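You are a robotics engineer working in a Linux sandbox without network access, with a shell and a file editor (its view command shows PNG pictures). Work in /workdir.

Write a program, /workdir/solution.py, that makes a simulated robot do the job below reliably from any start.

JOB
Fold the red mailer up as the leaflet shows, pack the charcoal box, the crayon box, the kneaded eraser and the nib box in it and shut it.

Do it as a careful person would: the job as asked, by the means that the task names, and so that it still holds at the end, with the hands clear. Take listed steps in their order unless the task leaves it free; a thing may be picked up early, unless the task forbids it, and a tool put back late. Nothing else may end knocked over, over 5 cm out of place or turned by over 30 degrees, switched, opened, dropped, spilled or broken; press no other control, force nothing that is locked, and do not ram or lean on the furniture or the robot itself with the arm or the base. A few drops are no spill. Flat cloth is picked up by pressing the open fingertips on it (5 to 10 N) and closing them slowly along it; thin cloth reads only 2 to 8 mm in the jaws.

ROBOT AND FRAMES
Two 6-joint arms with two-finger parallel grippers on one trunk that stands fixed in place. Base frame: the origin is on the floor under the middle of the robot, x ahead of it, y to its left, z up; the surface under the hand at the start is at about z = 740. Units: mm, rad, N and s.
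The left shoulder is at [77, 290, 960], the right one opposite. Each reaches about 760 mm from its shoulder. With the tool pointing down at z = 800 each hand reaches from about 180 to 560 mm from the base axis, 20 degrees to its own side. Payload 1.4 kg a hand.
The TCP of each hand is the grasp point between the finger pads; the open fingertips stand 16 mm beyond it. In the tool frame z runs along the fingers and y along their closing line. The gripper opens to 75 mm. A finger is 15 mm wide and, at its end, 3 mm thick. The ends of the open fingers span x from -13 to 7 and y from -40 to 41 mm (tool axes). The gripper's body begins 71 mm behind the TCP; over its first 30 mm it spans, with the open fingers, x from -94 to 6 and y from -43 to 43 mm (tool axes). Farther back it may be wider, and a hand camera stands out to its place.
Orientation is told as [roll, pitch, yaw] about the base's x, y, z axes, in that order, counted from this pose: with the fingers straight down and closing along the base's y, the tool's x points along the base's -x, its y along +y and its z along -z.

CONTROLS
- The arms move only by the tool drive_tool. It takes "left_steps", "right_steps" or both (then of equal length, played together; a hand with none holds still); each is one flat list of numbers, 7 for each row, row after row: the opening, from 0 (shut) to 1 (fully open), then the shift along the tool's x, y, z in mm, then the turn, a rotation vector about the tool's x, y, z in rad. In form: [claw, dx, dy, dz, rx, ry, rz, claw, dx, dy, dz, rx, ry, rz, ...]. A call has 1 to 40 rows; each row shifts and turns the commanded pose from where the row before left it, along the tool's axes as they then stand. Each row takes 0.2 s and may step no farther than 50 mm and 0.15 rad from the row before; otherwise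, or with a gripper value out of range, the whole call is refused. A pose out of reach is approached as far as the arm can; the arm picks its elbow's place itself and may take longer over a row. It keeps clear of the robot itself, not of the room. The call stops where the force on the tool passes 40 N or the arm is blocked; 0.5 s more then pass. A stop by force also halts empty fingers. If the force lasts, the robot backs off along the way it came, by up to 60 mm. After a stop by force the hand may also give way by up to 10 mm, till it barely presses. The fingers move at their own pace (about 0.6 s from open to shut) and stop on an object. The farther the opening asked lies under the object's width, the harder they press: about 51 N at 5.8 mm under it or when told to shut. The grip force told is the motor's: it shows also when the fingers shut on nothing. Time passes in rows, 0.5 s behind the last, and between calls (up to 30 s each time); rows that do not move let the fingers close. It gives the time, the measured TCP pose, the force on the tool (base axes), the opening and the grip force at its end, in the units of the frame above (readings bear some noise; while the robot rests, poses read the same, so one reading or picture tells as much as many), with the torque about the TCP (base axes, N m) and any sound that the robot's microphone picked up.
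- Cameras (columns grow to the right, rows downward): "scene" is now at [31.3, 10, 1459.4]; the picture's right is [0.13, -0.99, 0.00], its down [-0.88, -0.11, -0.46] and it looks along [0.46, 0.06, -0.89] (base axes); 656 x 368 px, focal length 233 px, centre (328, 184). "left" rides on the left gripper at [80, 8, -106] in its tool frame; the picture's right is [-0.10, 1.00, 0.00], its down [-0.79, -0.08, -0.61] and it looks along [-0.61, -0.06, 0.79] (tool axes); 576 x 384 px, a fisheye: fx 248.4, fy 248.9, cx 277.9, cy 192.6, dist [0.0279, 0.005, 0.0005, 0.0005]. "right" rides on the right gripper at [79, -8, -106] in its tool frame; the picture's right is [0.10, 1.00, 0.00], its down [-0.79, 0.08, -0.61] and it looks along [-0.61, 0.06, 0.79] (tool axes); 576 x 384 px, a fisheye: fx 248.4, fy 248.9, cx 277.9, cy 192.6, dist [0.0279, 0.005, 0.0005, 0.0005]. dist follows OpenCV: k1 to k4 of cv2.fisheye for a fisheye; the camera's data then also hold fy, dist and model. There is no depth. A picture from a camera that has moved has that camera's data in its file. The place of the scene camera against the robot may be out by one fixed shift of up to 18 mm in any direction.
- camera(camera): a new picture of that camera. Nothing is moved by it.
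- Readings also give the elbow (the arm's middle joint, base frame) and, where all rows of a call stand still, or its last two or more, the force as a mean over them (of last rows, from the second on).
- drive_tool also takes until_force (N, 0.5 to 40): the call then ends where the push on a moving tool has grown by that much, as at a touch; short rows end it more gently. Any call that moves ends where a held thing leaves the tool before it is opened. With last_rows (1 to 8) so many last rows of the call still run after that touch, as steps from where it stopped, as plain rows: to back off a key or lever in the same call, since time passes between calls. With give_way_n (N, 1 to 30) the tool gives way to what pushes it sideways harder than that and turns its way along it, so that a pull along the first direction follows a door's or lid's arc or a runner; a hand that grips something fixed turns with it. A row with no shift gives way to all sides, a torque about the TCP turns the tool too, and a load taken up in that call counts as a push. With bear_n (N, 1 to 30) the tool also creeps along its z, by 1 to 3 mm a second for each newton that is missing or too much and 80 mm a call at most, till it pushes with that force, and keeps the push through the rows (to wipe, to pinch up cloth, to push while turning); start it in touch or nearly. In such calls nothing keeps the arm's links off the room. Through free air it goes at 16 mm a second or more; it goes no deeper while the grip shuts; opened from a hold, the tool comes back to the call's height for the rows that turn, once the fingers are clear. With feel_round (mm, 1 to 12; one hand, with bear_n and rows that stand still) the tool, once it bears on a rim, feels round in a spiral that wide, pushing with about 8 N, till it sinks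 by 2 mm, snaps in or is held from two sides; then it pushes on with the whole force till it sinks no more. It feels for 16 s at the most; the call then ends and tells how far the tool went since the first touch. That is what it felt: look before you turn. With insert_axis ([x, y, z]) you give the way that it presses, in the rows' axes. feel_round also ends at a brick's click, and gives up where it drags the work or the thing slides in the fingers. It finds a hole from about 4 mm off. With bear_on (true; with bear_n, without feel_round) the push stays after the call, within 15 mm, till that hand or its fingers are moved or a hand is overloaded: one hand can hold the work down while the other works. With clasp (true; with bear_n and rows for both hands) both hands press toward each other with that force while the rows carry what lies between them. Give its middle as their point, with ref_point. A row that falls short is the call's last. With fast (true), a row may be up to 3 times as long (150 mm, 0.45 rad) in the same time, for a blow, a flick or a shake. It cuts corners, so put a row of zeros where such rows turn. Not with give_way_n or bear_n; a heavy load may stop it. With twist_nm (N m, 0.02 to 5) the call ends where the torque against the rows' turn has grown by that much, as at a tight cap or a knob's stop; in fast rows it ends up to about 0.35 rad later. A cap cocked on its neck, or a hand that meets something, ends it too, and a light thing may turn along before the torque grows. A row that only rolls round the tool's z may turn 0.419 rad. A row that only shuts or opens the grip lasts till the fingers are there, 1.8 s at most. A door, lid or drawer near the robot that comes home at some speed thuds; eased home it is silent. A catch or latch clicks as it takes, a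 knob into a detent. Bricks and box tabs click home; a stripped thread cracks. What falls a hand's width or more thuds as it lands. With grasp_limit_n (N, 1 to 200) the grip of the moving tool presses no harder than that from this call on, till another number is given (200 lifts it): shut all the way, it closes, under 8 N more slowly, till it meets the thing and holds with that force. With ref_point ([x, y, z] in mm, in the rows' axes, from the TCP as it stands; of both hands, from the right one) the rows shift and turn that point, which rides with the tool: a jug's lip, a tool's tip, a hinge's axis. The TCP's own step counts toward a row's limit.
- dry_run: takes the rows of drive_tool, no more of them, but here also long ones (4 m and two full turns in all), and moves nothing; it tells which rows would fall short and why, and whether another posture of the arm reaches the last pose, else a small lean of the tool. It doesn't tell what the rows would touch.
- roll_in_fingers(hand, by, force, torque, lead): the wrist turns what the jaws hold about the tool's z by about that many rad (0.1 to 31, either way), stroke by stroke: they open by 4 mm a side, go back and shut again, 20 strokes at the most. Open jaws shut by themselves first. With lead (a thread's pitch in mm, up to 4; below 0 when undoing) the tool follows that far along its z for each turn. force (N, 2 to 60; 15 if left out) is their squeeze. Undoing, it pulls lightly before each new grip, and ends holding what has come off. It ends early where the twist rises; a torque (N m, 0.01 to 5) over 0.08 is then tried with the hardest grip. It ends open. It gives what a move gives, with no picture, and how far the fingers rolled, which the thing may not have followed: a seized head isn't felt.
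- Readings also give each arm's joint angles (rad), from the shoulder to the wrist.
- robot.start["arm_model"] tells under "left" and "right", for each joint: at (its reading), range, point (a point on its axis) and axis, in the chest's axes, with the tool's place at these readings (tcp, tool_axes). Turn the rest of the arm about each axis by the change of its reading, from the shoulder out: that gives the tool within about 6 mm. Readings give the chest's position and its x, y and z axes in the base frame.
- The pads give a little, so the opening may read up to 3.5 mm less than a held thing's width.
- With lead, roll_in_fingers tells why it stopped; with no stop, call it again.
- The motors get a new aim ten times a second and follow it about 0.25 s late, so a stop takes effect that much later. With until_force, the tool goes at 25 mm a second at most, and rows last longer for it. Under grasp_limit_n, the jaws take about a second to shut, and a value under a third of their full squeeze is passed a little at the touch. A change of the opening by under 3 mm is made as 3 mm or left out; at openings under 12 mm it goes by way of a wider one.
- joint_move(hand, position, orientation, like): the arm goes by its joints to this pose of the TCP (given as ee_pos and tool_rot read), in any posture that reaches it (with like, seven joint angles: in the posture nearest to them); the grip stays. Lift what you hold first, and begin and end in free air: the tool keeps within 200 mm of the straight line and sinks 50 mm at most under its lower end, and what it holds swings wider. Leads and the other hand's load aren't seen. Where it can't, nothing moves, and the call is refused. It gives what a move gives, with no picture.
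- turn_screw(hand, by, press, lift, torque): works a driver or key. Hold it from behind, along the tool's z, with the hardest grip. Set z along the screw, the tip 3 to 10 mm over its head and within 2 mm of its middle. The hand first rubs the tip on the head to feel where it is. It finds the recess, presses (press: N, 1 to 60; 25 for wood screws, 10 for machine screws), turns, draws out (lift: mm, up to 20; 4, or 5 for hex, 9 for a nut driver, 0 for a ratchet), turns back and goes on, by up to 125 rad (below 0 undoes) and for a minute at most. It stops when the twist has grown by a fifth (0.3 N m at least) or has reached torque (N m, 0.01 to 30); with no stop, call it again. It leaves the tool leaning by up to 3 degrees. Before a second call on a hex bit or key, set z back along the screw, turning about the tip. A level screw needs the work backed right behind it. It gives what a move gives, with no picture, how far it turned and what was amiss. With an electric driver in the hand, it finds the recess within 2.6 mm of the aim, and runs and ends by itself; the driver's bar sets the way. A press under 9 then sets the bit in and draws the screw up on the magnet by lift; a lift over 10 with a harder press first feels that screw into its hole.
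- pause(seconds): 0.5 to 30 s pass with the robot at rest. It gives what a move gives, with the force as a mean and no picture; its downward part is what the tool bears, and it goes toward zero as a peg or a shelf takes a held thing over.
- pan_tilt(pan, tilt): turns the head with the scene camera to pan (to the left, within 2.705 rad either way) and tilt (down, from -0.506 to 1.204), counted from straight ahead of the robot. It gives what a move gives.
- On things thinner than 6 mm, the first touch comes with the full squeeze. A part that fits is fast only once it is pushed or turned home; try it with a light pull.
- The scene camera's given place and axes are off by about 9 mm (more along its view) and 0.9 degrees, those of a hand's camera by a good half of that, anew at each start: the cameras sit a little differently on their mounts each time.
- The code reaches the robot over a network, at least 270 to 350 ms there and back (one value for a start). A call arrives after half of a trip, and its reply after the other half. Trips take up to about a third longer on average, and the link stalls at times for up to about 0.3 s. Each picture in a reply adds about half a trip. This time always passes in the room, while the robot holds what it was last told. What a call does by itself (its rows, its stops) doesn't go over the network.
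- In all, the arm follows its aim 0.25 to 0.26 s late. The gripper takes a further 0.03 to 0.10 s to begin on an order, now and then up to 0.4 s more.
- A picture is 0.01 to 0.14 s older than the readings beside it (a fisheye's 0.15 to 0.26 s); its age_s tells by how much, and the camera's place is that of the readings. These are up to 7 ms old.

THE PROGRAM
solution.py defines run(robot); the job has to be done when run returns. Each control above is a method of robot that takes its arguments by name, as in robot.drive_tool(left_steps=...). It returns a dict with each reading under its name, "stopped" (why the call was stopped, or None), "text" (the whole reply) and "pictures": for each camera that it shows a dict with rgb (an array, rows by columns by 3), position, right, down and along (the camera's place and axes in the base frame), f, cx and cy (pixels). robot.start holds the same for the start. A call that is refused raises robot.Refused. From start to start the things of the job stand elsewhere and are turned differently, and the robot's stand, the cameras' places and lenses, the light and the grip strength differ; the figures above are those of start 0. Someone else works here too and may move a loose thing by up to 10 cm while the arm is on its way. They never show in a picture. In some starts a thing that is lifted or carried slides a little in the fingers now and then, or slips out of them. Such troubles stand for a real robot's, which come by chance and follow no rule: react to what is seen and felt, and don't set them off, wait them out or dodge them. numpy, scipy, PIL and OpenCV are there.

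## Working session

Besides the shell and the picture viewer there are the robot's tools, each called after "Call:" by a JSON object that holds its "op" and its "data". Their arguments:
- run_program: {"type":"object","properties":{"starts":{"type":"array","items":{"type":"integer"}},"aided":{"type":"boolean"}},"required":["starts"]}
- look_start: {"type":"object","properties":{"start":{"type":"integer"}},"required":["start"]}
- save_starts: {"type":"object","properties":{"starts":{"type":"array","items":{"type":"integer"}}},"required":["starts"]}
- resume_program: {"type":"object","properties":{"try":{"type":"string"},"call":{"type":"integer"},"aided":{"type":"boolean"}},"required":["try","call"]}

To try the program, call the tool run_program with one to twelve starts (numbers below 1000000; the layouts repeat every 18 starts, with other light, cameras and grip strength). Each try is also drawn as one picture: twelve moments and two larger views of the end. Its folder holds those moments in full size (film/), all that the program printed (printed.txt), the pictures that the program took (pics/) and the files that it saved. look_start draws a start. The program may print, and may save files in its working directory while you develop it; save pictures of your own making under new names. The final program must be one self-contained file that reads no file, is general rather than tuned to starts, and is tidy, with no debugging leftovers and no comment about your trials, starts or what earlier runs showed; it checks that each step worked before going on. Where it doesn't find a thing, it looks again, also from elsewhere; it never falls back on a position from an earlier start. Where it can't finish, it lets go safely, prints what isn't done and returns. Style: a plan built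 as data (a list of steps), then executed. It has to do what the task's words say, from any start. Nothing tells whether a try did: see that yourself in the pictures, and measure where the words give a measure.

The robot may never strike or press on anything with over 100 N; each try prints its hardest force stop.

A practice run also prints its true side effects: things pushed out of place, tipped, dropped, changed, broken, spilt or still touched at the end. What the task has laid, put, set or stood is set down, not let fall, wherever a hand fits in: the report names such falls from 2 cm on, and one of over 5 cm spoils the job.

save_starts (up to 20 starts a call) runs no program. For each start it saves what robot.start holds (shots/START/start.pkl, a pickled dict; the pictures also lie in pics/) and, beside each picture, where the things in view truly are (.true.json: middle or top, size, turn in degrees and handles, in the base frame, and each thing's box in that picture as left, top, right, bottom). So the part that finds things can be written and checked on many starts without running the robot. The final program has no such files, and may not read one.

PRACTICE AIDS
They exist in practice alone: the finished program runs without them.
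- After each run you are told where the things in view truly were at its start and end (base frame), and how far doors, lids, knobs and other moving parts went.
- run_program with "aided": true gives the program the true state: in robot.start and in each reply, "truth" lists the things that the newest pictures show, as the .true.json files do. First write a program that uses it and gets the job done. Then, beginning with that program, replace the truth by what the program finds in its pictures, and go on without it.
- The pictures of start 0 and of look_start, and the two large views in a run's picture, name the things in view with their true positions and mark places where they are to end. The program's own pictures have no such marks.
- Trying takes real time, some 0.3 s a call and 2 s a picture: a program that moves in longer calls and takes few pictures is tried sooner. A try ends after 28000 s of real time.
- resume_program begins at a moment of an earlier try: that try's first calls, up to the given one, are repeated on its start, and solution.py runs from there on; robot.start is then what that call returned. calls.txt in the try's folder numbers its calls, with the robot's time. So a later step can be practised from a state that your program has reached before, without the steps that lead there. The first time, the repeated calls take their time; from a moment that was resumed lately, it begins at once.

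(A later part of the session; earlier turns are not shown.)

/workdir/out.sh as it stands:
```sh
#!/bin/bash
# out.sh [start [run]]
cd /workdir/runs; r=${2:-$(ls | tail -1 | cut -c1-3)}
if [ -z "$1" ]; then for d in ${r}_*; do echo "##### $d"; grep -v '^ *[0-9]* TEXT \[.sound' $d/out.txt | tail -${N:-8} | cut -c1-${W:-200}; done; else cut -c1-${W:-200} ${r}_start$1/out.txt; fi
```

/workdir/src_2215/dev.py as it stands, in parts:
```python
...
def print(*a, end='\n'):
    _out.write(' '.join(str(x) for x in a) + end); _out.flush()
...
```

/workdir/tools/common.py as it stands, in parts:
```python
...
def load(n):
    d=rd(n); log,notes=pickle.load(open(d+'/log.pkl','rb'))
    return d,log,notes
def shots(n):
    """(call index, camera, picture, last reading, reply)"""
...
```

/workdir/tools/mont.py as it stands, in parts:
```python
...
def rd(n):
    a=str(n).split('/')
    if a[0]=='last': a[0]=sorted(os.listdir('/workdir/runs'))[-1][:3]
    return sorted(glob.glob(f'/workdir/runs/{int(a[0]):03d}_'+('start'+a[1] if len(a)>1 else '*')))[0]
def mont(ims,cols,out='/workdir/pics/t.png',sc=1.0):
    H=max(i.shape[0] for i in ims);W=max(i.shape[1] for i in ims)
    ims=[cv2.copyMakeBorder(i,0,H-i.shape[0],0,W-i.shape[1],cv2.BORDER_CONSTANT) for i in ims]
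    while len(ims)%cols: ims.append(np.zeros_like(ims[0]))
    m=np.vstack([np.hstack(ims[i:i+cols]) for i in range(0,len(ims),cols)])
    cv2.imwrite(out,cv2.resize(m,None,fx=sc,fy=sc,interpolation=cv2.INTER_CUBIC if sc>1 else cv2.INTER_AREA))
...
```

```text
truly, at the start (base frame, mm): red mailer middle [354.0, -79.0, 741.0], turned -129.0 degrees; charcoal box middle [334.0, 308.0, 748.0], turned 150.0 degrees; red mailer inside top [358.0, -82.0, 743.0], turned -129.0 degrees; crayon box middle [348.0, -361.0, 748.0], turned 146.0 degrees; kneaded eraser middle [543.0, 112.0, 748.0], turned -139.0 degrees; nib box middle [482.0, -359.0, 748.0], turned 24.0 degrees; red mailer front wall middle [294.0, -31.0, 741.0], turned to 0.0 degrees (shut 90.0, open 0.0); red mailer left front ear middle [368.0, 60.0, 741.0], turned to -0.0 degrees (shut 90.0, open 0.0); red mailer left outer wall middle [432.0, 19.0, 741.0], turned to -0.0 degrees (shut 90.0, open 0.0); red mailer right front ear middle [221.0, -123.0, 741.0], turned to -0.0 degrees (shut 90.0, open 0.0); red mailer left wall top middle [451.0, 42.0, 741.0], turned to -0.0 degrees (shut 90.0, open 0.0); red mailer left inner wall middle [469.0, 65.0, 741.0], turned to 0.0 degrees (shut 90.0, open 0.0); red mailer right outer wall middle [277.0, -177.0, 741.0], turned to -0.0 degrees (shut 90.0, open 0.0); red mailer back wall middle [416.0, -128.0, 741.0], turned to -0.0 degrees (shut 90.0, open 0.0); red mailer left back ear middle [487.0, -35.0, 741.0], turned to 0.0 degrees (shut 90.0, open 0.0); red mailer right wall top middle [258.0, -200.0, 741.0], turned to -0.0 degrees (shut 90.0, open 0.0)
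truly, at the end (base frame, mm): red mailer right wall top middle [407.0, -103.0, 794.0], turned to 94.4 degrees (shut 90.0, open 0.0); red mailer right outer wall middle [407.0, -107.0, 768.0], turned to 89.5 degrees (shut 90.0, open 0.0); red mailer left wall top middle [415.0, 87.0, 794.0], turned to 94.1 degrees (shut 90.0, open 0.0); red mailer right inner wall middle [407.0, -100.0, 768.0], turned to 84.8 degrees (shut 90.0, open 0.0); red mailer right lid wing middle [408.0, -96.0, 773.0], turned to 88.8 degrees (shut 90.0, open 0.0); red mailer left outer wall middle [415.0, 90.0, 768.0], turned to 89.5 degrees (shut 90.0, open 0.0); red mailer left inner wall middle [415.0, 83.0, 768.0], turned to 85.1 degrees (shut 90.0, open 0.0); red mailer left lid wing middle [415.0, 77.0, 773.0], turned to 94.2 degrees (shut 90.0, open 0.0); red mailer lid middle [411.0, -8.0, 792.0], turned to 91.2 degrees (shut 90.0, open 0.0); red mailer front wall middle [359.0, -6.0, 768.0], turned to 89.1 degrees (shut 90.0, open 0.0); red mailer tuck flap middle [362.0, -6.0, 767.0], turned to 88.4 degrees (shut 90.0, open 0.0); red mailer back wall middle [462.0, -10.0, 768.0], turned to 91.3 degrees (shut 90.0, open 0.0); straight arm middle [439.0, -671.0, 747.0], turned -84.0 degrees
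truly, parts that move: red mailer front wall turns from 90 (shut) to 0 (open) degrees: 0 at the start, -1 to 93.7 on the way, 89.1 at the end; red mailer left front ear turns from 90 (shut) to 0 (open) degrees: -0 at the start, -0 to 144.1 on the way, 89.4 at the end; red mailer left outer wall turns from 90 (shut) to 0 (open) degrees: -0 at the start, -0 to 90.5 on the way, 89.5 at the end; red mailer right front ear turns from 90 (shut) to 0 (open) degrees: -0 at the start, -0 to 141.9 on the way, 89.4 at the end; red mailer left wall top turns from 90 (shut) to 0 (open) degrees: -0 at the start, -0 to 94.4 on the way, 94.1 at the end; red mailer left inner wall turns from 90 (shut) to 0 (open) degrees: 0 at the start, 0 to 111.1 on the way, 85.1 at the end; red mailer right outer wall turns from 90 (shut) to 0 (open) degrees: -0 at the start, -0 to 90.5 on the way, 89.5 at the end; red mailer back wall turns from 90 (shut) to 0 (open) degrees: -0 at the start, -0.1 to 147.4 on the way, 91.3 at the end

start 41: the program ran to its end; ended at 1319 s after 447 calls; force stops 0; side effects: none; picture: runs/098_start41/film.png
truly, at the start (base frame, mm): red mailer middle [476.0, 15.0, 741.0], turned -107.0 degrees; charcoal box middle [467.0, 413.0, 748.0], turned -40.0 degrees; red mailer inside top [480.0, 13.0, 743.0], turned -107.0 degrees; crayon box middle [429.0, -323.0, 748.0], turned 6.0 degrees; kneaded eraser middle [482.0, 292.0, 748.0], turned -120.0 degrees; nib box middle [541.0, -182.0, 748.0], turned -127.0 degrees; red mailer right front ear middle [369.0, -75.0, 741.0], turned to -0.0 degrees (shut 90.0, open 0.0); red mailer right wall top middle [431.0, -133.0, 741.0], turned to -0.0 degrees (shut 90.0, open 0.0); red mailer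 right inner wall middle [422.0, -161.0, 741.0], turned to -0.0 degrees (shut 90.0, open 0.0); red mailer right outer wall middle [440.0, -105.0, 741.0], turned to -0.0 degrees (shut 90.0, open 0.0); red mailer left front ear middle [437.0, 149.0, 742.0], turned to -0.0 degrees (shut 90.0, open 0.0); red mailer front wall middle [402.0, 37.0, 741.0], turned to 0.0 degrees (shut 90.0, open 0.0); red mailer right back ear middle [515.0, -120.0, 741.0], turned to 0.0 degrees (shut 90.0, open 0.0); red mailer left outer wall middle [513.0, 134.0, 741.0], turned to -0.0 degrees (shut 90.0, open 0.0); red mailer left wall top middle [522.0, 163.0, 742.0], turned to -0.0 degrees (shut 90.0, open 0.0); red mailer left inner wall middle [530.0, 190.0, 742.0], turned to -0.0 degrees (shut 90.0, open 0.0)
truly, at the end (base frame, mm): red mailer right wall top middle [413.0, -97.0, 794.0], turned to 94.7 degrees (shut 90.0, open 0.0); red mailer left wall top middle [417.0, 93.0, 794.0], turned to 94.8 degrees (shut 90.0, open 0.0); red mailer right outer wall middle [413.0, -101.0, 768.0], turned to 89.5 degrees (shut 90.0, open 0.0); red mailer left outer wall middle [418.0, 96.0, 768.0], turned to 89.5 degrees (shut 90.0, open 0.0); red mailer right inner wall middle [413.0, -93.0, 768.0], turned to 84.5 degrees (shut 90.0, open 0.0); red mailer right lid wing middle [414.0, -89.0, 773.0], turned to 88.8 degrees (shut 90.0, open 0.0); red mailer left inner wall middle [417.0, 89.0, 768.0], turned to 84.4 degrees (shut 90.0, open 0.0); red mailer left lid wing middle [418.0, 84.0, 773.0], turned to 94.1 degrees (shut 90.0, open 0.0); red mailer lid middle [415.0, -2.0, 792.0], turned to 91.1 degrees (shut 90.0, open 0.0); red mailer front wall middle [363.0, -1.0, 768.0], turned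 to 89.1 degrees (shut 90.0, open 0.0); red mailer tuck flap middle [366.0, -1.0, 767.0], turned to 88.4 degrees (shut 90.0, open 0.0); red mailer back wall middle [466.0, -3.0, 768.0], turned to 91.4 degrees (shut 90.0, open 0.0); straight arm middle [539.0, -621.0, 747.0], turned -84.0 degrees; bent leg middle [410.0, -683.0, 751.0], turned -95.0 degrees
truly, parts that move: red mailer right front ear turns from 90 (shut) to 0 (open) degrees: -0 at the start, -0 to 146.1 on the way, 89.4 at the end; red mailer right wall top turns from 90 (shut) to 0 (open) degrees: -0 at the start, -0 to 94.9 on the way, 94.7 at the end; red mailer right inner wall turns from 90 (shut) to 0 (open) degrees: -0 at the start, -0 to 111.5 on the way, 84.5 at the end; red mailer right outer wall turns from 90 (shut) to 0 (open) degrees: -0 at the start, -0 to 90.5 on the way, 89.5 at the end; red mailer left front ear turns from 90 (shut) to 0 (open) degrees: -0 at the start, -0 to 142.6 on the way, 89.4 at the end; red mailer front wall turns from 90 (shut) to 0 (open) degrees: 0 at the start, 0 to 96 on the way, 89.1 at the end; red mailer right back ear turns from 90 (shut) to 0 (open) degrees: 0 at the start, -66.1 to 139.3 on the way, 89.4 at the end; red mailer left outer wall turns from 90 (shut) to 0 (open) degrees: -0 at the start, -0 to 90.5 on the way, 89.5 at the end

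start 43: the program ran to its end; ended at 1183 s after 422 calls; force stops 0; side effects: none; picture: runs/098_start43/film.png
truly, at the start (base frame, mm): red mailer middle [399.0, -32.0, 741.0], turned 93.0 degrees; charcoal box middle [335.0, 263.0, 748.0], turned 101.0 degrees; red mailer inside top [395.0, -32.0, 743.0], turned 93.0 degrees; crayon box middle [424.0, -293.0, 748.0], turned 94.0 degrees; kneaded eraser middle [520.0, 243.0, 748.0], turned -178.0 degrees; nib box middle [326.0, -426.0, 748.0], turned -31.0 degrees; red mailer right back ear middle [318.0, 82.0, 741.0], turned to 0.0 degrees (shut 90.0, open 0.0); red mailer left back ear middle [328.0, -152.0, 741.0], turned to 0.0 degrees (shut 90.0, open 0.0); red mailer left wall top middle [406.0, -187.0, 741.0], turned to -0.0 degrees (shut 90.0, open 0.0); red mailer left inner wall middle [408.0, -215.0, 741.0], turned to -0.0 degrees (shut 90.0, open 0.0); red mailer left outer wall middle [405.0, -157.0, 741.0], turned to -0.0 degrees (shut 90.0, open 0.0); red mailer right outer wall middle [394.0, 93.0, 741.0], turned to -0.0 degrees (shut 90.0, open 0.0); red mailer right wall top middle [392.0, 123.0, 741.0], turned to -0.0 degrees (shut 90.0, open 0.0); red mailer right lid wing middle [240.0, 67.0, 741.0], turned to 0.0 degrees (shut 90.0, open 0.0); red mailer right inner wall middle [391.0, 152.0, 741.0], turned to -0.0 degrees (shut 90.0, open 0.0); red mailer left lid wing middle [249.0, -145.0, 741.0], turned to 0.0 degrees (shut 90.0, open 0.0)
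truly, at the end (base frame, mm): red mailer right wall top middle [404.0, -99.0, 794.0], turned to 94.7 degrees (shut 90.0, open 0.0); red mailer left wall top middle [415.0, 91.0, 794.0], turned to 94.9 degrees (shut 90.0, open 0.0); red mailer right outer wall middle [404.0, -102.0, 768.0], turned to 89.5 degrees (shut 90.0, open 0.0); red mailer right inner wall middle [404.0, -95.0, 768.0], turned to 84.5 degrees (shut 90.0, open 0.0); red mailer right lid wing middle [405.0, -91.0, 773.0], turned to 88.8 degrees (shut 90.0, open 0.0); red mailer left outer wall middle [415.0, 94.0, 768.0], turned to 89.5 degrees (shut 90.0, open 0.0); red mailer left inner wall middle [415.0, 87.0, 768.0], turned to 84.3 degrees (shut 90.0, open 0.0); red mailer left lid wing middle [415.0, 82.0, 773.0], turned to 93.8 degrees (shut 90.0, open 0.0); red mailer lid middle [410.0, -4.0, 792.0], turned to 91.3 degrees (shut 90.0, open 0.0); red mailer front wall middle [358.0, -1.0, 768.0], turned to 89.3 degrees (shut 90.0, open 0.0); red mailer back wall middle [460.0, -7.0, 768.0], turned to 91.2 degrees (shut 90.0, open 0.0); straight arm middle [489.0, -671.0, 747.0], turned -84.0 degrees
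truly, parts that move: red mailer right back ear turns from 90 (shut) to 0 (open) degrees: 0 at the start, -27.9 to 142.1 on the way, 89.4 at the end; red mailer left back ear turns from 90 (shut) to 0 (open) degrees: 0 at the start, -27.9 to 141.6 on the way, 89.4 at the end; red mailer left wall top turns from 90 (shut) to 0 (open) degrees: -0 at the start, -0 to 95 on the way, 94.9 at the end; red mailer left inner wall turns from 90 (shut) to 0 (open) degrees: -0 at the start, -0 to 111.4 on the way, 84.3 at the end; red mailer left outer wall turns from 90 (shut) to 0 (open) degrees: -0 at the start, -0 to 90.5 on the way, 89.5 at the end; red mailer right outer wall turns from 90 (shut) to 0 (open) degrees: -0 at the start, -0 to 90.5 on the way, 89.5 at the end; red mailer right wall top turns from 90 (shut) to 0 (open) degrees: -0 at the start, -0 to 94.8 on the way, 94.7 at the end; red mailer right lid wing turns from 90 (shut) to 0 (open) degrees: 0 at the start, 0 to 152.9 on the way, 88.8 at the end

start 45: the program ran to its end; ended at 1319 s after 461 calls; force stops 0; side effects: none; picture: runs/098_start45/film.png
truly, at the start (base frame, mm): red mailer middle [460.0, 33.0, 741.0], turned -61.0 degrees; charcoal box middle [580.0, 281.0, 748.0], turned 8.0 degrees; red mailer inside top [463.0, 35.0, 743.0], turned -61.0 degrees; crayon box middle [564.0, -234.0, 748.0], turned 174.0 degrees; kneaded eraser middle [702.0, 268.0, 748.0], turned -73.0 degrees; nib box middle [554.0, -408.0, 748.0], turned -144.0 degrees; red mailer right front ear middle [450.0, -107.0, 741.0], turned to -0.0 degrees (shut 90.0, open 0.0); red mailer front wall middle [392.0, -5.0, 741.0], turned to 0.0 degrees (shut 90.0, open 0.0); red mailer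 right outer wall middle [520.0, -77.0, 741.0], turned to -0.0 degrees (shut 90.0, open 0.0); red mailer right wall top middle [535.0, -103.0, 741.0], turned to -0.0 degrees (shut 90.0, open 0.0); red mailer right inner wall middle [549.0, -128.0, 741.0], turned to 0.0 degrees (shut 90.0, open 0.0); red mailer left front ear middle [336.0, 98.0, 741.0], turned to -0.0 degrees (shut 90.0, open 0.0); red mailer left inner wall middle [371.0, 194.0, 741.0], turned to -0.0 degrees (shut 90.0, open 0.0); red mailer left wall top middle [385.0, 168.0, 741.0], turned to -0.0 degrees (shut 90.0, open 0.0); red mailer right back ear middle [584.0, -33.0, 741.0], turned to 0.0 degrees (shut 90.0, open 0.0); red mailer left outer wall middle [399.0, 142.0, 741.0], turned to -0.0 degrees (shut 90.0, open 0.0)
truly, at the end (base frame, mm): red mailer right wall top middle [417.0, -95.0, 794.0], turned to 94.7 degrees (shut 90.0, open 0.0); red mailer left wall top middle [432.0, 95.0, 794.0], turned to 94.9 degrees (shut 90.0, open 0.0); red mailer right outer wall middle [417.0, -98.0, 768.0], turned to 89.5 degrees (shut 90.0, open 0.0); red mailer right inner wall middle [417.0, -91.0, 768.0], turned to 84.5 degrees (shut 90.0, open 0.0); red mailer right lid wing middle [418.0, -87.0, 773.0], turned to 88.8 degrees (shut 90.0, open 0.0); red mailer left outer wall middle [432.0, 99.0, 768.0], turned to 89.5 degrees (shut 90.0, open 0.0); red mailer left inner wall middle [432.0, 91.0, 768.0], turned to 84.3 degrees (shut 90.0, open 0.0); red mailer left lid wing middle [432.0, 86.0, 773.0], turned to 94.4 degrees (shut 90.0, open 0.0); red mailer lid middle [425.0, 0.0, 792.0], turned to 91.2 degrees (shut 90.0, open 0.0); red mailer front wall middle [373.0, 4.0, 768.0], turned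 to 89.1 degrees (shut 90.0, open 0.0); red mailer tuck flap middle [376.0, 4.0, 767.0], turned to 88.3 degrees (shut 90.0, open 0.0); red mailer back wall middle [475.0, -4.0, 768.0], turned to 91.3 degrees (shut 90.0, open 0.0); bent leg middle [459.0, -683.0, 751.0], turned -95.0 degrees; straight arm middle [589.0, -621.0, 747.0], turned -84.0 degrees
truly, parts that move: red mailer right front ear turns from 90 (shut) to 0 (open) degrees: -0 at the start, -0 to 143.9 on the way, 89.4 at the end; red mailer front wall turns from 90 (shut) to 0 (open) degrees: 0 at the start, -0.8 to 95 on the way, 89.1 at the end; red mailer right outer wall turns from 90 (shut) to 0 (open) degrees: -0 at the start, -0 to 90.5 on the way, 89.5 at the end; red mailer right wall top turns from 90 (shut) to 0 (open) degrees: -0 at the start, -0.1 to 95.7 on the way, 94.7 at the end; red mailer right inner wall turns from 90 (shut) to 0 (open) degrees: 0 at the start, 0 to 111.4 on the way, 84.5 at the end; red mailer left front ear turns from 90 (shut) to 0 (open) degrees: -0 at the start, -0 to 144.4 on the way, 89.4 at the end; red mailer left inner wall turns from 90 (shut) to 0 (open) degrees: -0 at the start, -0 to 110.6 on the way, 84.3 at the end; red mailer left wall top turns from 90 (shut) to 0 (open) degrees: -0 at the start, -0.1 to 95 on the way, 94.9 at the end

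start 47: the program ran to its end; ended at 1389 s after 481 calls; force stops 0; side effects: none; picture: runs/098_start47/film.png
truly, at the start (base frame, mm): red mailer middle [428.0, -80.0, 741.0], turned -77.0 degrees; charcoal box middle [513.0, 135.0, 748.0], turned 9.0 degrees; red mailer inside top [432.0, -79.0, 743.0], turned -77.0 degrees; crayon box middle [339.0, -297.0, 748.0], turned 67.0 degrees; kneaded eraser middle [397.0, 182.0, 748.0], turned 20.0 degrees; nib box middle [619.0, -235.0, 748.0], turned -18.0 degrees; red mailer right front ear middle [379.0, -211.0, 741.0], turned to -0.0 degrees (shut 90.0, open 0.0); red mailer left inner wall middle [387.0, 99.0, 741.0], turned to 0.0 degrees (shut 90.0, open 0.0); red mailer front wall middle [352.0, -97.0, 741.0], turned to 0.0 degrees (shut 90.0, open 0.0); red mailer left wall top middle [394.0, 71.0, 741.0], turned to -0.0 degrees (shut 90.0, open 0.0); red mailer right outer wall middle [456.0, -202.0, 741.0], turned to -0.0 degrees (shut 90.0, open 0.0); red mailer left front ear middle [327.0, 17.0, 741.0], turned to -0.0 degrees (shut 90.0, open 0.0); red mailer right wall top middle [462.0, -231.0, 741.0], turned to -0.0 degrees (shut 90.0, open 0.0); red mailer left outer wall middle [400.0, 42.0, 741.0], turned to -0.0 degrees (shut 90.0, open 0.0); red mailer right inner wall middle [469.0, -259.0, 741.0], turned to 0.0 degrees (shut 90.0, open 0.0); red mailer left back ear middle [477.0, 51.0, 741.0], turned to 0.0 degrees (shut 90.0, open 0.0)
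truly, at the end (base frame, mm): red mailer right wall top middle [408.0, -100.0, 794.0], turned to 94.3 degrees (shut 90.0, open 0.0); red mailer right outer wall middle [408.0, -104.0, 768.0], turned to 89.5 degrees (shut 90.0, open 0.0); red mailer left wall top middle [421.0, 90.0, 794.0], turned to 94.9 degrees (shut 90.0, open 0.0); red mailer right inner wall middle [409.0, -96.0, 768.0], turned to 84.9 degrees (shut 90.0, open 0.0); red mailer right lid wing middle [409.0, -92.0, 773.0], turned to 88.8 degrees (shut 90.0, open 0.0); red mailer left outer wall middle [421.0, 93.0, 768.0], turned to 89.5 degrees (shut 90.0, open 0.0); red mailer left inner wall middle [421.0, 86.0, 768.0], turned to 84.5 degrees (shut 90.0, open 0.0); red mailer left lid wing middle [421.0, 80.0, 773.0], turned to 94.0 degrees (shut 90.0, open 0.0); red mailer lid middle [415.0, -5.0, 792.0], turned to 91.2 degrees (shut 90.0, open 0.0); red mailer front wall middle [363.0, -2.0, 768.0], turned to 89.1 degrees (shut 90.0, open 0.0); red mailer tuck flap middle [366.0, -2.0, 767.0], turned to 88.3 degrees (shut 90.0, open 0.0); red mailer back wall middle [465.0, -9.0, 768.0], turned to 91.3 degrees (shut 90.0, open 0.0); straight arm middle [489.0, -671.0, 747.0], turned -84.0 degrees
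truly, parts that move: red mailer right front ear turns from 90 (shut) to 0 (open) degrees: -0 at the start, -0 to 141.9 on the way, 89.4 at the end; red mailer left inner wall turns from 90 (shut) to 0 (open) degrees: 0 at the start, 0 to 111.3 on the way, 84.5 at the end; red mailer front wall turns from 90 (shut) to 0 (open) degrees: 0 at the start, -0.3 to 95.1 on the way, 89.1 at the end; red mailer left wall top turns from 90 (shut) to 0 (open) degrees: -0 at the start, -0.1 to 96.6 on the way, 94.9 at the end; red mailer right outer wall turns from 90 (shut) to 0 (open) degrees: -0 at the start, -0 to 90.5 on the way, 89.5 at the end; red mailer left front ear turns from 90 (shut) to 0 (open) degrees: -0 at the start, -0 to 146.3 on the way, 89.4 at the end; red mailer right wall top turns from 90 (shut) to 0 (open) degrees: -0 at the start, -0 to 95.5 on the way, 94.3 at the end; red mailer left outer wall turns from 90 (shut) to 0 (open) degrees: -0 at the start, -0 to 90.5 on the way, 89.5 at the end

start 50: the program ran to its end; ended at 1492 s after 497 calls; force stops 2, the hardest at 40 N; side effects: none; picture: runs/098_start50/film.png
truly, at the start (base frame, mm): red mailer middle [431.0, -78.0, 741.0], turned -97.0 degrees; charcoal box middle [469.0, 217.0, 748.0], turned 41.0 degrees; red mailer inside top [435.0, -79.0, 743.0], turned -97.0 degrees; crayon box middle [454.0, -370.0, 748.0], turned -86.0 degrees; kneaded eraser middle [350.0, 185.0, 748.0], turned -41.0 degrees; nib box middle [304.0, -336.0, 748.0], turned 71.0 degrees; red mailer right front ear middle [341.0, -186.0, 741.0], turned to -0.0 degrees (shut 90.0, open 0.0); red mailer right wall top middle [413.0, -232.0, 741.0], turned to -0.0 degrees (shut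 90.0, open 0.0); red mailer right inner wall middle [410.0, -261.0, 741.0], turned to 0.0 degrees (shut 90.0, open 0.0); red mailer right outer wall middle [417.0, -202.0, 741.0], turned to -0.0 degrees (shut 90.0, open 0.0); red mailer left front ear middle [368.0, 47.0, 741.0], turned to -0.0 degrees (shut 90.0, open 0.0); red mailer front wall middle [353.0, -69.0, 741.0], turned to 0.0 degrees (shut 90.0, open 0.0); red mailer right back ear middle [494.0, -203.0, 741.0], turned to 0.0 degrees (shut 90.0, open 0.0); red mailer left outer wall middle [445.0, 46.0, 741.0], turned to -0.0 degrees (shut 90.0, open 0.0); red mailer left wall top middle [448.0, 76.0, 741.0], turned to -0.0 degrees (shut 90.0, open 0.0); red mailer left inner wall middle [452.0, 104.0, 741.0], turned to 0.0 degrees (shut 90.0, open 0.0)
truly, at the end (base frame, mm): red mailer right wall top middle [407.0, -98.0, 794.0], turned to 94.0 degrees (shut 90.0, open 0.0); red mailer right outer wall middle [406.0, -102.0, 768.0], turned to 89.5 degrees (shut 90.0, open 0.0); red mailer left wall top middle [421.0, 91.0, 794.0], turned to 94.9 degrees (shut 90.0, open 0.0); red mailer right inner wall middle [407.0, -95.0, 768.0], turned to 85.2 degrees (shut 90.0, open 0.0); red mailer right lid wing middle [408.0, -91.0, 773.0], turned to 88.8 degrees (shut 90.0, open 0.0); red mailer left outer wall middle [422.0, 95.0, 768.0], turned to 89.5 degrees (shut 90.0, open 0.0); red mailer left inner wall middle [421.0, 88.0, 768.0], turned to 84.3 degrees (shut 90.0, open 0.0); red mailer left lid wing middle [421.0, 82.0, 773.0], turned to 94.1 degrees (shut 90.0, open 0.0); red mailer lid middle [414.0, -4.0, 792.0], turned to 91.2 degrees (shut 90.0, open 0.0); red mailer front wall middle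 [362.0, 1.0, 768.0], turned to 89.1 degrees (shut 90.0, open 0.0); red mailer tuck flap middle [365.0, 0.0, 767.0], turned to 88.3 degrees (shut 90.0, open 0.0); red mailer back wall middle [465.0, -8.0, 768.0], turned to 91.3 degrees (shut 90.0, open 0.0); straight arm middle [489.0, -671.0, 747.0], turned -84.0 degrees
truly, parts that move: red mailer right front ear turns from 90 (shut) to 0 (open) degrees: -0 at the start, -0 to 143.1 on the way, 89.4 at the end; red mailer right wall top turns from 90 (shut) to 0 (open) degrees: -0 at the start, -0 to 94.2 on the way, 94 at the end; red mailer right inner wall turns from 90 (shut) to 0 (open) degrees: 0 at the start, 0 to 111 on the way, 85.2 at the end; red mailer right outer wall turns from 90 (shut) to 0 (open) degrees: -0 at the start, -0 to 90.5 on the way, 89.5 at the end; red mailer left front ear turns from 90 (shut) to 0 (open) degrees: -0 at the start, -0 to 147.6 on the way, 89.4 at the end; red mailer front wall turns from 90 (shut) to 0 (open) degrees: 0 at the start, 0 to 94.8 on the way, 89.1 at the end; red mailer right back ear turns from 90 (shut) to 0 (open) degrees: 0 at the start, -27.9 to 141.9 on the way, 89.4 at the end; red mailer left outer wall turns from 90 (shut) to 0 (open) degrees: -0 at the start, -0.1 to 90.5 on the way, 89.5 at the end

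start 51: the program ran to its end; ended at 1485 s after 525 calls; force stops 1, the hardest at 40 N; side effects: none; picture: runs/098_start51/film.png
truly, at the start (base frame, mm): red mailer middle [316.0, -28.0, 741.0], turned -79.0 degrees; charcoal box middle [475.0, 261.0, 748.0], turned -109.0 degrees; red mailer inside top [320.0, -28.0, 743.0], turned -79.0 degrees; crayon box middle [289.0, -315.0, 748.0], turned 172.0 degrees; kneaded eraser middle [485.0, 354.0, 748.0], turned -39.0 degrees; nib box middle [508.0, -176.0, 748.0], turned -161.0 degrees; red mailer left outer wall middle [292.0, 94.0, 741.0], turned to -0.0 degrees (shut 90.0, open 0.0); red mailer left wall top middle [286.0, 124.0, 741.0], turned to -0.0 degrees (shut 90.0, open 0.0); red mailer left inner wall middle [281.0, 152.0, 741.0], turned to 0.0 degrees (shut 90.0, open 0.0); red mailer left back ear middle [369.0, 101.0, 741.0], turned to 0.0 degrees (shut 90.0, open 0.0); red mailer left front ear middle [218.0, 72.0, 741.0], turned to -0.0 degrees (shut 90.0, open 0.0); red mailer front wall middle [240.0, -43.0, 741.0], turned to 0.0 degrees (shut 90.0, open 0.0); red mailer right front ear middle [263.0, -158.0, 741.0], turned to -0.0 degrees (shut 90.0, open 0.0); red mailer left lid wing middle [448.0, 105.0, 741.0], turned to 0.0 degrees (shut 90.0, open 0.0); red mailer back wall middle [393.0, -14.0, 741.0], turned to -0.0 degrees (shut 90.0, open 0.0); red mailer right outer wall middle [340.0, -151.0, 741.0], turned to -0.0 degrees (shut 90.0, open 0.0)
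truly, at the end (base frame, mm): red mailer right wall top middle [388.0, -110.0, 794.0], turned to 91.9 degrees (shut 90.0, open 0.0); red mailer right outer wall middle [388.0, -114.0, 768.0], turned to 89.5 degrees (shut 90.0, open 0.0); red mailer right inner wall middle [388.0, -107.0, 769.0], turned to 87.3 degrees (shut 90.0, open 0.0); red mailer left wall top middle [396.0, 80.0, 794.0], turned to 94.9 degrees (shut 90.0, open 0.0); red mailer right lid wing middle [389.0, -102.0, 773.0], turned to 91.7 degrees (shut 90.0, open 0.0); red mailer left outer wall middle [396.0, 83.0, 768.0], turned to 89.5 degrees (shut 90.0, open 0.0); red mailer left inner wall middle [396.0, 76.0, 768.0], turned to 84.3 degrees (shut 90.0, open 0.0); red mailer left lid wing middle [396.0, 70.0, 773.0], turned to 94.2 degrees (shut 90.0, open 0.0); red mailer lid middle [393.0, -15.0, 792.0], turned to 91.3 degrees (shut 90.0, open 0.0); red mailer front wall middle [340.0, -13.0, 768.0], turned to 89.3 degrees (shut 90.0, open 0.0); red mailer tuck flap middle [343.0, -13.0, 767.0], turned to 88.2 degrees (shut 90.0, open 0.0); red mailer back wall middle [443.0, -17.0, 768.0], turned to 91.2 degrees (shut 90.0, open 0.0); straight arm middle [439.0, -621.0, 747.0], turned -84.0 degrees; bent leg middle [309.0, -683.0, 751.0], turned -95.0 degrees; leaflet middle [710.0, 104.0, 873.0], turned -80.0 degrees
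truly, parts that move: red mailer left outer wall turns from 90 (shut) to 0 (open) degrees: -0 at the start, -0 to 90 on the way, 89.5 at the end; red mailer left wall top turns from 90 (shut) to 0 (open) degrees: -0 at the start, -0 to 95.2 on the way, 94.9 at the end; red mailer left inner wall turns from 90 (shut) to 0 (open) degrees: 0 at the start, 0 to 111.3 on the way, 84.3 at the end; red mailer left back ear turns from 90 (shut) to 0 (open) degrees: 0 at the start, -35 to 140.6 on the way, 89.4 at the end; red mailer left front ear turns from 90 (shut) to 0 (open) degrees: -0 at the start, -0 to 145.2 on the way, 89.4 at the end; red mailer front wall turns from 90 (shut) to 0 (open) degrees: 0 at the start, 0 to 95.3 on the way, 89.3 at the end; red mailer right front ear turns from 90 (shut) to 0 (open) degrees: -0 at the start, -0 to 144.9 on the way, 89.4 at the end; red mailer left lid wing turns from 90 (shut) to 0 (open) degrees: 0 at the start, 0 to 162.8 on the way, 94.2 at the end

start 52: the program ran to its end; ended at 1375 s after 486 calls; force stops 0; side effects: none; picture: runs/098_start52/film.png
truly, at the start (base frame, mm): red mailer middle [329.0, -65.0, 741.0], turned -67.0 degrees; charcoal box middle [449.0, 250.0, 748.0], turned 47.0 degrees; red mailer inside top [333.0, -64.0, 743.0], turned -67.0 degrees; crayon box middle [503.0, -308.0, 748.0], turned 82.0 degrees; kneaded eraser middle [566.0, 144.0, 748.0], turned -131.0 degrees; nib box middle [347.0, -343.0, 748.0], turned 138.0 degrees; red mailer left back ear middle [354.0, 73.0, 741.0], turned to 0.0 degrees (shut 90.0, open 0.0); red mailer left wall top middle [268.0, 77.0, 741.0], turned to -0.0 degrees (shut 90.0, open 0.0); red mailer left outer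 wall middle [280.0, 50.0, 741.0], turned to -0.0 degrees (shut 90.0, open 0.0); red mailer left inner wall middle [257.0, 104.0, 741.0], turned to 0.0 degrees (shut 90.0, open 0.0); red mailer left lid wing middle [430.0, 93.0, 741.0], turned to 0.0 degrees (shut 90.0, open 0.0); red mailer left front ear middle [213.0, 12.0, 741.0], turned to -0.0 degrees (shut 90.0, open 0.0); red mailer back wall middle [401.0, -35.0, 741.0], turned to -0.0 degrees (shut 90.0, open 0.0); red mailer lid middle [471.0, -4.0, 741.0], turned to -0.0 degrees (shut 90.0, open 0.0); red mailer front wall middle [258.0, -96.0, 741.0], turned to 0.0 degrees (shut 90.0, open 0.0); red mailer tuck flap middle [538.0, 24.0, 741.0], turned to -0.0 degrees (shut 90.0, open 0.0)
truly, at the end (base frame, mm): red mailer right wall top middle [409.0, -108.0, 794.0], turned to 94.7 degrees (shut 90.0, open 0.0); red mailer right outer wall middle [409.0, -111.0, 768.0], turned to 89.5 degrees (shut 90.0, open 0.0); red mailer right inner wall middle [409.0, -104.0, 768.0], turned to 84.5 degrees (shut 90.0, open 0.0); red mailer right lid wing middle [410.0, -100.0, 773.0], turned to 88.8 degrees (shut 90.0, open 0.0); red mailer left wall top middle [426.0, 82.0, 794.0], turned to 94.9 degrees (shut 90.0, open 0.0); red mailer left outer wall middle [426.0, 85.0, 768.0], turned to 89.5 degrees (shut 90.0, open 0.0); red mailer left inner wall middle [426.0, 78.0, 768.0], turned to 84.3 degrees (shut 90.0, open 0.0); red mailer left lid wing middle [426.0, 72.0, 773.0], turned to 94.0 degrees (shut 90.0, open 0.0); red mailer lid middle [418.0, -13.0, 792.0], turned to 91.3 degrees (shut 90.0, open 0.0); red mailer front wall middle [366.0, -9.0, 768.0], turned to 89.3 degrees (shut 90.0, open 0.0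); red mailer tuck flap middle [369.0, -9.0, 767.0], turned to 88.3 degrees (shut 90.0, open 0.0); red mailer back wall middle [468.0, -18.0, 768.0], turned to 91.2 degrees (shut 90.0, open 0.0); straight arm middle [439.0, -671.0, 747.0], turned -84.0 degrees
truly, parts that move: red mailer left back ear turns from 90 (shut) to 0 (open) degrees: 0 at the start, -25 to 139.9 on the way, 89.4 at the end; red mailer left wall top turns from 90 (shut) to 0 (open) degrees: -0 at the start, -0.1 to 95.1 on the way, 94.9 at the end; red mailer left outer wall turns from 90 (shut) to 0 (open) degrees: -0 at the start, -0 to 90.5 on the way, 89.5 at the end; red mailer left inner wall turns from 90 (shut) to 0 (open) degrees: 0 at the start, 0 to 111.9 on the way, 84.3 at the end; red mailer left lid wing turns from 90 (shut) to 0 (open) degrees: 0 at the start, 0 to 162.3 on the way, 94 at the end; red mailer left front ear turns from 90 (shut) to 0 (open) degrees: -0 at the start, -0 to 142 on the way, 89.4 at the end; red mailer back wall turns from 90 (shut) to 0 (open) degrees: -0 at the start, -0 to 145.2 on the way, 91.2 at the end; red mailer lid turns from 90 (shut) to 0 (open) degrees: -0 at the start, -63.1 to 91.4 on the way, 91.3 at the end

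start 53: the program ran to its end; ended at 234 s after 99 calls; force stops 0; side effects: none; picture: runs/098_start53/film.png
truly, at the start (base frame, mm): red mailer middle [464.0, 122.0, 741.0], turned -80.0 degrees; charcoal box middle [605.0, 360.0, 748.0], turned -178.0 degrees; red mailer inside top [468.0, 123.0, 743.0], turned -80.0 degrees; crayon box middle [377.0, -90.0, 748.0], turned -76.0 degrees; kneaded eraser middle [452.0, 421.0, 748.0], turned -174.0 degrees; nib box middle [500.0, -186.0, 748.0], turned 40.0 degrees; red mailer right front ear middle [408.0, -7.0, 741.0], turned to -0.0 degrees (shut 90.0, open 0.0); red mailer front wall middle [388.0, 109.0, 741.0], turned to 0.0 degrees (shut 90.0, open 0.0); red mailer right outer wall middle [485.0, -1.0, 741.0], turned to -0.0 degrees (shut 90.0, open 0.0); red mailer right wall top middle [490.0, -31.0, 741.0], turned to -0.0 degrees (shut 90.0, open 0.0); red mailer right inner wall middle [495.0, -59.0, 741.0], turned to 0.0 degrees (shut 90.0, open 0.0); red mailer left front ear middle [369.0, 224.0, 741.0], turned to -0.0 degrees (shut 90.0, open 0.0); red mailer left inner wall middle [433.0, 303.0, 741.0], turned to 0.0 degrees (shut 90.0, open 0.0); red mailer right back ear middle [559.0, 19.0, 741.0], turned to 0.0 degrees (shut 90.0, open 0.0); red mailer left wall top middle [438.0, 274.0, 741.0], turned to -0.0 degrees (shut 90.0, open 0.0); red mailer back wall middle [541.0, 135.0, 741.0], turned to -0.0 degrees (shut 90.0, open 0.0)
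truly, at the end (base frame, mm): red mailer middle [464.0, 122.0, 741.0], turned -80.0 degrees; charcoal box middle [605.0, 360.0, 748.0], turned -178.0 degrees; red mailer inside top [468.0, 123.0, 743.0], turned -80.0 degrees; crayon box middle [377.0, -90.0, 748.0], turned -76.0 degrees; kneaded eraser middle [452.0, 421.0, 748.0], turned -174.0 degrees; nib box middle [500.0, -186.0, 748.0], turned 40.0 degrees; red mailer left front ear middle [369.0, 224.0, 741.0], turned to -0.0 degrees (shut 90.0, open 0.0); red mailer left inner wall middle [433.0, 303.0, 741.0], turned to 0.0 degrees (shut 90.0, open 0.0); red mailer left wall top middle [438.0, 274.0, 741.0], turned to -0.0 degrees (shut 90.0, open 0.0); red mailer left outer wall middle [443.0, 245.0, 741.0], turned to -0.0 degrees (shut 90.0, open 0.0); red mailer left back ear middle [520.0, 250.0, 741.0], turned to 0.0 degrees (shut 90.0, open 0.0); red mailer front wall middle [388.0, 109.0, 741.0], turned to 0.0 degrees (shut 90.0, open 0.0); red mailer back wall middle [541.0, 135.0, 741.0], turned to -0.0 degrees (shut 90.0, open 0.0); red mailer left lid wing middle [599.0, 253.0, 741.0], turned to 0.0 degrees (shut 90.0, open 0.0); bent leg middle [409.0, -583.0, 751.0], turned -95.0 degrees; red mailer right inner wall middle [495.0, -59.0, 741.0], turned to 0.0 degrees (shut 90.0, open 0.0)
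truly, parts that move: red mailer right front ear turns from 90 (shut) to 0 (open) degrees: -0 at the start, -0 to -0 on the way, -0 at the end; red mailer front wall turns from 90 (shut) to 0 (open) degrees: 0 at the start, 0 to 0 on the way, 0 at the end; red mailer right outer wall turns from 90 (shut) to 0 (open) degrees: -0 at the start, -0 to -0 on the way, -0 at the end; red mailer right wall top turns from 90 (shut) to 0 (open) degrees: -0 at the start, -0 to -0 on the way, -0 at the end; red mailer right inner wall turns from 90 (shut) to 0 (open) degrees: 0 at the start, 0 to 0 on the way, 0 at the end; red mailer left front ear turns from 90 (shut) to 0 (open) degrees: -0 at the start, -0 to -0 on the way, -0 at the end; red mailer left inner wall turns from 90 (shut) to 0 (open) degrees: 0 at the start, 0 to 0 on the way, 0 at the end; red mailer right back ear turns from 90 (shut) to 0 (open) degrees: 0 at the start, 0 to 0 on the way, 0 at the end
```

```bash
cd /workdir; ./out.sh 53 | tail -20; echo; ./out.sh 38 | grep -n -i "crayon\|make room" | head -30; ./out.sh 38 | tail -22
```

```text
== 0 find the mailer and measure the arms t=0
    28 [0.3 4.5 6.  2.  1.4 3.3 2.7 1.4 2.8 3.3 2.6 2.6 2.7 2.9 2.6 2.5 2.6 1.9 1.9 0.9 3.  3.  2.7 2.5 3.7 2.3 3.  0.4] [463.55714062 123.84573592  -1.40427289] 668.0
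    near 290.0 [[692.  128.  740. ]
 [729.5 368.  990. ]]
== 58 find the things to pack t=143
    seek charcoal box ['s'] 0.35 [608. 361.  -3.] err [0. 0. 0.]
    seek charcoal box ['s', 'l', 'r'] 0.48 [608.  365.   -3.1] err [0. 0. 0.]
    seek charcoal box ['s', 'l', 'r'] 0.39 [602.  361.    3.1] err [0. 0. 0.]
find the things to pack: the left hand cannot reach far enough
    ['find_items:1857', 'find:1838', '<genexpr>:1838', 'outlooks:953']
  77 look q 0.91 moved [ 0 -1  0] 
== 77 find the things to pack t=186
    seek charcoal box ['s', 'l', 'r'] 0.48 [609.  366.   -3.1] err [0. 0. 0.]
    seek charcoal box ['s', 'l', 'r'] 0.46 [606. 365.  -3.] err [0. 0. 0.]
    seek charcoal box ['s', 'l', 'r'] 0.37 [608. 361.  -3.] err [0. 0. 0.]
find the things to pack: the left hand cannot reach far enough
    ['find_items:1857', 'find:1838', '<genexpr>:1838', 'outlooks:953']
  93 look q 0.92 moved [0 0 0] 
FAILED find the things to pack
cpu 39

6:== 58 make room t=140
8:== 72 make room t=180
10:    seek crayon box ['s', 'l', 'r'] 0.58 [ 566.  -503.    -0.3] err [0. 0. 0.]
102:== 387 pack the crayon box t=1118
103:    seek crayon box ['s', 'l', 'r'] 0.58 [ 568.  -503.    -0.3] err [0. 0. 0.]
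104:pack the crayon box: the crayon box is not seen where it was
107:== 398 pack the crayon box t=1141
108:    seek crayon box inside ['s'] 0.21 [416.4 -64.9   3.1] err [0. 0. 0.]
109:    seek crayon box ['s', 'l', 'r'] 0.16 [800.  508.    2.3] err [0. 0. 0.]
110:    seek crayon box ['s', 'l', 'r'] 0.58 [ 567.  -502.    -0.3] err [0. 0. 0.]
111:pack the crayon box: the crayon box is not seen where it was
114:== 409 pack the crayon box t=1167
115:    seek crayon box inside ['s'] 0.27 [416.2 -65.1   3.1] err [0. 0. 0.]
116:    seek crayon box ['s', 'l', 'r'] 0.15 [795.  468.    2.3] err [0. 0. 0.]
117:    seek crayon box ['s', 'l', 'r'] 0.59 [ 567.  -502.    -0.3] err [0. 0. 0.]
118:pack the crayon box: the crayon box is not seen where it was
121:== 420 pack the crayon box t=1192
122:    seek crayon box inside ['s'] 0.19 [416.4 -63.9  -3.1] err [0. 0. 0.]
123:    seek crayon box ['s', 'l', 'r'] 0.15 [ 811.  -432.     1.3] err [0. 0. 0.]
124:    seek crayon box ['s', 'l', 'r'] 0.61 [ 567.  -502.    -0.3] err [0. 0. 0.]
125:pack the crayon box: the crayon box is not seen where it was
128:== 431 pack the crayon box t=1218
129:    seek crayon box inside ['s'] 0.22 [416.5 -64.6   3.1] err [0. 0. 0.]
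130:    seek crayon box ['s', 'l', 'r'] 0.33 [419.  -66.    3.1] err [0. 0. 0.]
131:    seek crayon box ['s', 'l', 'r'] 0.59 [ 567.  -501.    -0.3] err [0. 0. 0.]
132:pack the crayon box: the crayon box is not seen where it was
135:== 442 pack the crayon box t=1243
136:    seek crayon box inside ['s'] 0.26 [416.4 -65.1   3.1] err [0. 0. 0.]
137:    seek crayon box ['s', 'l', 'r'] 0.17 [794.  496.    2.3] err [0. 0. 0.]
138:    seek crayon box ['s', 'l', 'r'] 0.58 [ 568.  -502.    -0.3] err [0. 0. 0.]
    seek crayon box inside ['s'] 0.19 [416.4 -63.9  -3.1] err [0. 0. 0.]
    seek crayon box ['s', 'l', 'r'] 0.15 [ 811.  -432.     1.3] err [0. 0. 0.]
    seek crayon box ['s', 'l', 'r'] 0.61 [ 567.  -502.    -0.3] err [0. 0. 0.]
pack the crayon box: the crayon box is not seen where it was
    ['pack:1967', 'bring_in:1941', 'pick:1868']
 431 look q 0.83 moved [0 0 0] 
== 431 pack the crayon box t=1218
    seek crayon box inside ['s'] 0.22 [416.5 -64.6   3.1] err [0. 0. 0.]
    seek crayon box ['s', 'l', 'r'] 0.33 [419.  -66.    3.1] err [0. 0. 0.]
    seek crayon box ['s', 'l', 'r'] 0.59 [ 567.  -501.    -0.3] err [0. 0. 0.]
pack the crayon box: the crayon box is not seen where it was
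    ['pack:1967', 'bring_in:1941', 'pick:1868']
 442 look q 0.83 moved [0 0 0] 
== 442 pack the crayon box t=1243
    seek crayon box inside ['s'] 0.26 [416.4 -65.1   3.1] err [0. 0. 0.]
    seek crayon box ['s', 'l', 'r'] 0.17 [794.  496.    2.3] err [0. 0. 0.]
    seek crayon box ['s', 'l', 'r'] 0.58 [ 568.  -502.    -0.3] err [0. 0. 0.]
pack the crayon box: the crayon box is not seen where it was
    ['pack:1967', 'bring_in:1941', 'pick:1868']
 453 look q 0.83 moved [0 0 0] 
FAILED pack the crayon box
cpu 202
```

```bash
cd /workdir/runs && for d in 098_*; do echo "## $d $(tail -1 $d/out.txt)"; grep -E "^[a-z].*: " $d/out.txt | cut -c1-190 | uniq -c; grep '^==' $d/out.txt | sed 's/== [0-9]* //; s/ t=.*//' | uniq -c | awk '$1>1' | tr -s ' ' | tr '\n' ';'; echo; done
```

```text
## 098_start36 cpu 180
      1 make room: the crayon box is not seen where it was
 5 make room; 4 slide the mailer round;
## 098_start37 cpu 211
 3 make room; 5 slide the mailer round;
## 098_start38 cpu 202
      6 pack the crayon box: the crayon box is not seen where it was
 2 make room; 3 slide the mailer round; 6 pack the crayon box;
## 098_start39 cpu 254
 2 make room; 6 slide the mailer round;
## 098_start41 cpu 221
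      1 make room: the crayon box is not seen where it was
      1 slide the mailer round: the flap was missed
 2 make room; 4 slide the mailer round; 2 raise the back wall;
## 098_start43 cpu 152
 2 make room; 2 slide the mailer round;
## 098_start45 cpu 205
      1 make room: the kneaded eraser is not seen where it was
 3 make room; 6 slide the mailer round;
## 098_start47 cpu 209
 4 make room; 4 slide the mailer round; 2 raise the back wall;
## 098_start50 cpu 261
      2 raise the back wall: a move was cut short: stopped in row 21 (right hand): the force on the tool passed its limit at 40 N (the readings are from after the stop); the commanded pose is now th
 4 make room; 4 slide the mailer round; 4 raise the back wall;
## 098_start51 cpu 204
      1 roll the first side wall in: a move was cut short: stopped in row 9 (left hand): the force on the tool passed its limit at 40 N (the readings are from after the stop); the commanded pose is 
 3 make room; 4 slide the mailer round; 2 press the left wing flat; 2 turn the front wall to the robot; 2 roll the first side wall in;
## 098_start52 cpu 204
      1 pack the nib box: the nib box is not seen where it was
 4 make room; 4 slide the mailer round; 3 pack the nib box;
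## 098_start53 cpu 39
      2 find the things to pack: the left hand cannot reach far enough
 2 find the things to pack;
```

```bash
cd /workdir && cat tools/pic.py; ./out.sh 38 | sed -n 1,14p; ls runs/098_start38/pics | sed -n '/08[0-9]_\|09[0-9]_/p' | tr '\n' ' '; ls runs/098_start53/pics | tail -40 | grep png | tr '\n' ' '; ls -la runs/098_start38 runs/098_start53 | grep pkl
```

```text
# pic.py run/start cols scale calls...   (call numbers or a:b ranges; optional cams=..)
import sys;sys.path.insert(0,'/workdir/tools')
from common import *
sh=pickle.load(open(rd(sys.argv[1])+'/shots.pkl','rb'))[0];ims=[]
cams=[a for a in sys.argv[4:] if a[0].isalpha()]
for a in sys.argv[4:]:
    if a[0].isalpha(): continue
    if '/' in a: sh=pickle.load(open(rd(a)+'/shots.pkl','rb'))[0];continue
    lo,hi=map(int,a.split(':')) if ':' in a else (int(a),int(a))
    for n,s in sh:
        if lo<=n<=hi and (not cams or s['name'] in cams):
            im=cv2.imdecode(s['picture']['rgb'],1)[:,:,::-1]
            im=cv2.resize(im[96:264,202:454],(576,384),interpolation=cv2.INTER_CUBIC) if s['name']=='scene' else im[::-1,::-1].copy()
            cv2.putText(im,'%d %s'%(n,s['name']),(4,20),0,0.7,(0,255,255),2);ims.append(im)
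mont(ims,int(sys.argv[2]),sc=float(sys.argv[3]));print(len(ims))
== 0 find the mailer and measure the arms t=0
    28 [0.2 2.3 1.7 2.5 4.4 2.5 1.6 6.1 3.2 2.5 3.4 3.  2.2 1.9 2.1 2.8 2.2 5.9 1.9 2.2 4.4 1.9 3.8 5.5 1.9 1.1 8.  0.3] [457.80817289 155.28680922  -0.74215213] 780.0
    near 287.0 [[760.  -84.  740. ]
 [797.5 352.  990. ]]
== 58 find the things to pack t=140
== 58 make room t=140
  72 look q 0.92 moved [0 0 0] 
== 72 make room t=180
  85 look q 0.92 moved [0 0 0] 
    seek crayon box ['s', 'l', 'r'] 0.58 [ 566.  -503.    -0.3] err [0. 0. 0.]
== 85 slide the mailer round t=214
  88 closed l off [-1 -1  0] F [  0   8 -22] w 64.7
  89 pry l off [-3  4 -3] F [  0   6 -21] w 47.9
  95 look q 0.92 moved [0 0 0] {'front': 9}
091_scene.json 091_scene.png 092_left.json 092_left.png 093_right.json 093_right.png 096_right.json 096_right.png 072_right.png 074_scene.png 079_scene.png 080_left.png 081_right.png 083_scene.png 084_left.png 085_right.png 093_scene.png 094_left.png 095_right.png 096_scene.png 097_left.png 098_right.png 100_scene.png 101_left.png 102_right.png 110_scene.png 111_left.png 112_right.png -rw-r--r--   1 agent agent   917106 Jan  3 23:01 log.pkl
-rw-r--r--   1 agent agent 45134051 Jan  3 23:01 shots.pkl
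-rw-r--r--   1 agent agent  7336456 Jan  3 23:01 states.pkl
-rw-r--r--   1 agent agent   174838 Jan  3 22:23 log.pkl
-rw-r--r--   1 agent agent 15330097 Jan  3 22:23 shots.pkl
-rw-r--r--   1 agent agent  1097692 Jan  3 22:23 states.pkl
```

```bash
cd /workdir && cat tools/common.py | head -40; cat > tools/full.py <<'EOF'
# full.py run/start cols scale calls... : like pic.py, scene uncropped
import sys;sys.path.insert(0,'/workdir/tools')
from common import *
sh=pickle.load(open(rd(sys.argv[1])+'/shots.pkl','rb'))[0];ims=[]
for a in sys.argv[4:]:
    if '/' in a: sh=pickle.load(open(rd(a)+'/shots.pkl','rb'))[0];continue
    lo,hi=map(int,a.split(':')) if ':' in a else (int(a),int(a))
    for n,s in sh:
        if lo<=n<=hi:
            im=cv2.imdecode(s['picture']['rgb'],1)[:,:,::-1]
            im=cv2.resize(im[30:318,112:544],(576,384),interpolation=cv2.INTER_CUBIC) if s['name']=='scene' else im[::-1,::-1].copy()
            cv2.putText(im,'%d %s'%(n,s['name']),(4,20),0,0.7,(0,255,255),2);ims.append(im)
mont(ims,int(sys.argv[2]),sc=float(sys.argv[3]));print(len(ims))
EOF
python tools/full.py 98/38 3 1 83 85 388:391 98/53 58:66
```

```text
import sys,glob,pickle,json,os
import numpy as np,cv2
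np.set_printoptions(precision=2,suppress=True,linewidth=200)
sys.path.insert(0,'/workdir/tools')
from mont import mont,rd
def use(g,*names):
    for n in names: exec(compile(open(f'/workdir/src/{n}.py').read(),f'/workdir/src/{n}.py','exec'),g)
def load(n):
    d=rd(n); log,notes=pickle.load(open(d+'/log.pkl','rb'))
    return d,log,notes
def shots(n):
    """(call index, camera, picture, last reading, reply)"""
    d,log,notes=load(n); out=[]; last=None
    fs=sorted(glob.glob(d+'/pics/*.png'),key=lambda f:int(os.path.basename(f).split('_')[0]))
    calls=[(i,c) for i,(name,kw,r) in enumerate(log) if i>0 for c in r['pictures']]
    off=int(os.path.basename(fs[-1]).split('_')[0])-calls[-1][0] if calls else 0
    for i,(name,kw,r) in enumerate(log):
        if 'left_ee_pos' in r: last=r
        for c,p in r['pictures'].items():
            p=dict(p); 
            if i==0: f=f'{d}/pics/000_{c}.png'
            else: f=fs[len(fs)-len(calls)+calls.index((i,c))]
            if not os.path.exists(f): continue
            p['rgb']=cv2.imread(f)[:,:,::-1].copy(); p['file']=os.path.basename(f)
            out.append((i,c,p,last,r))
    return out
8
```

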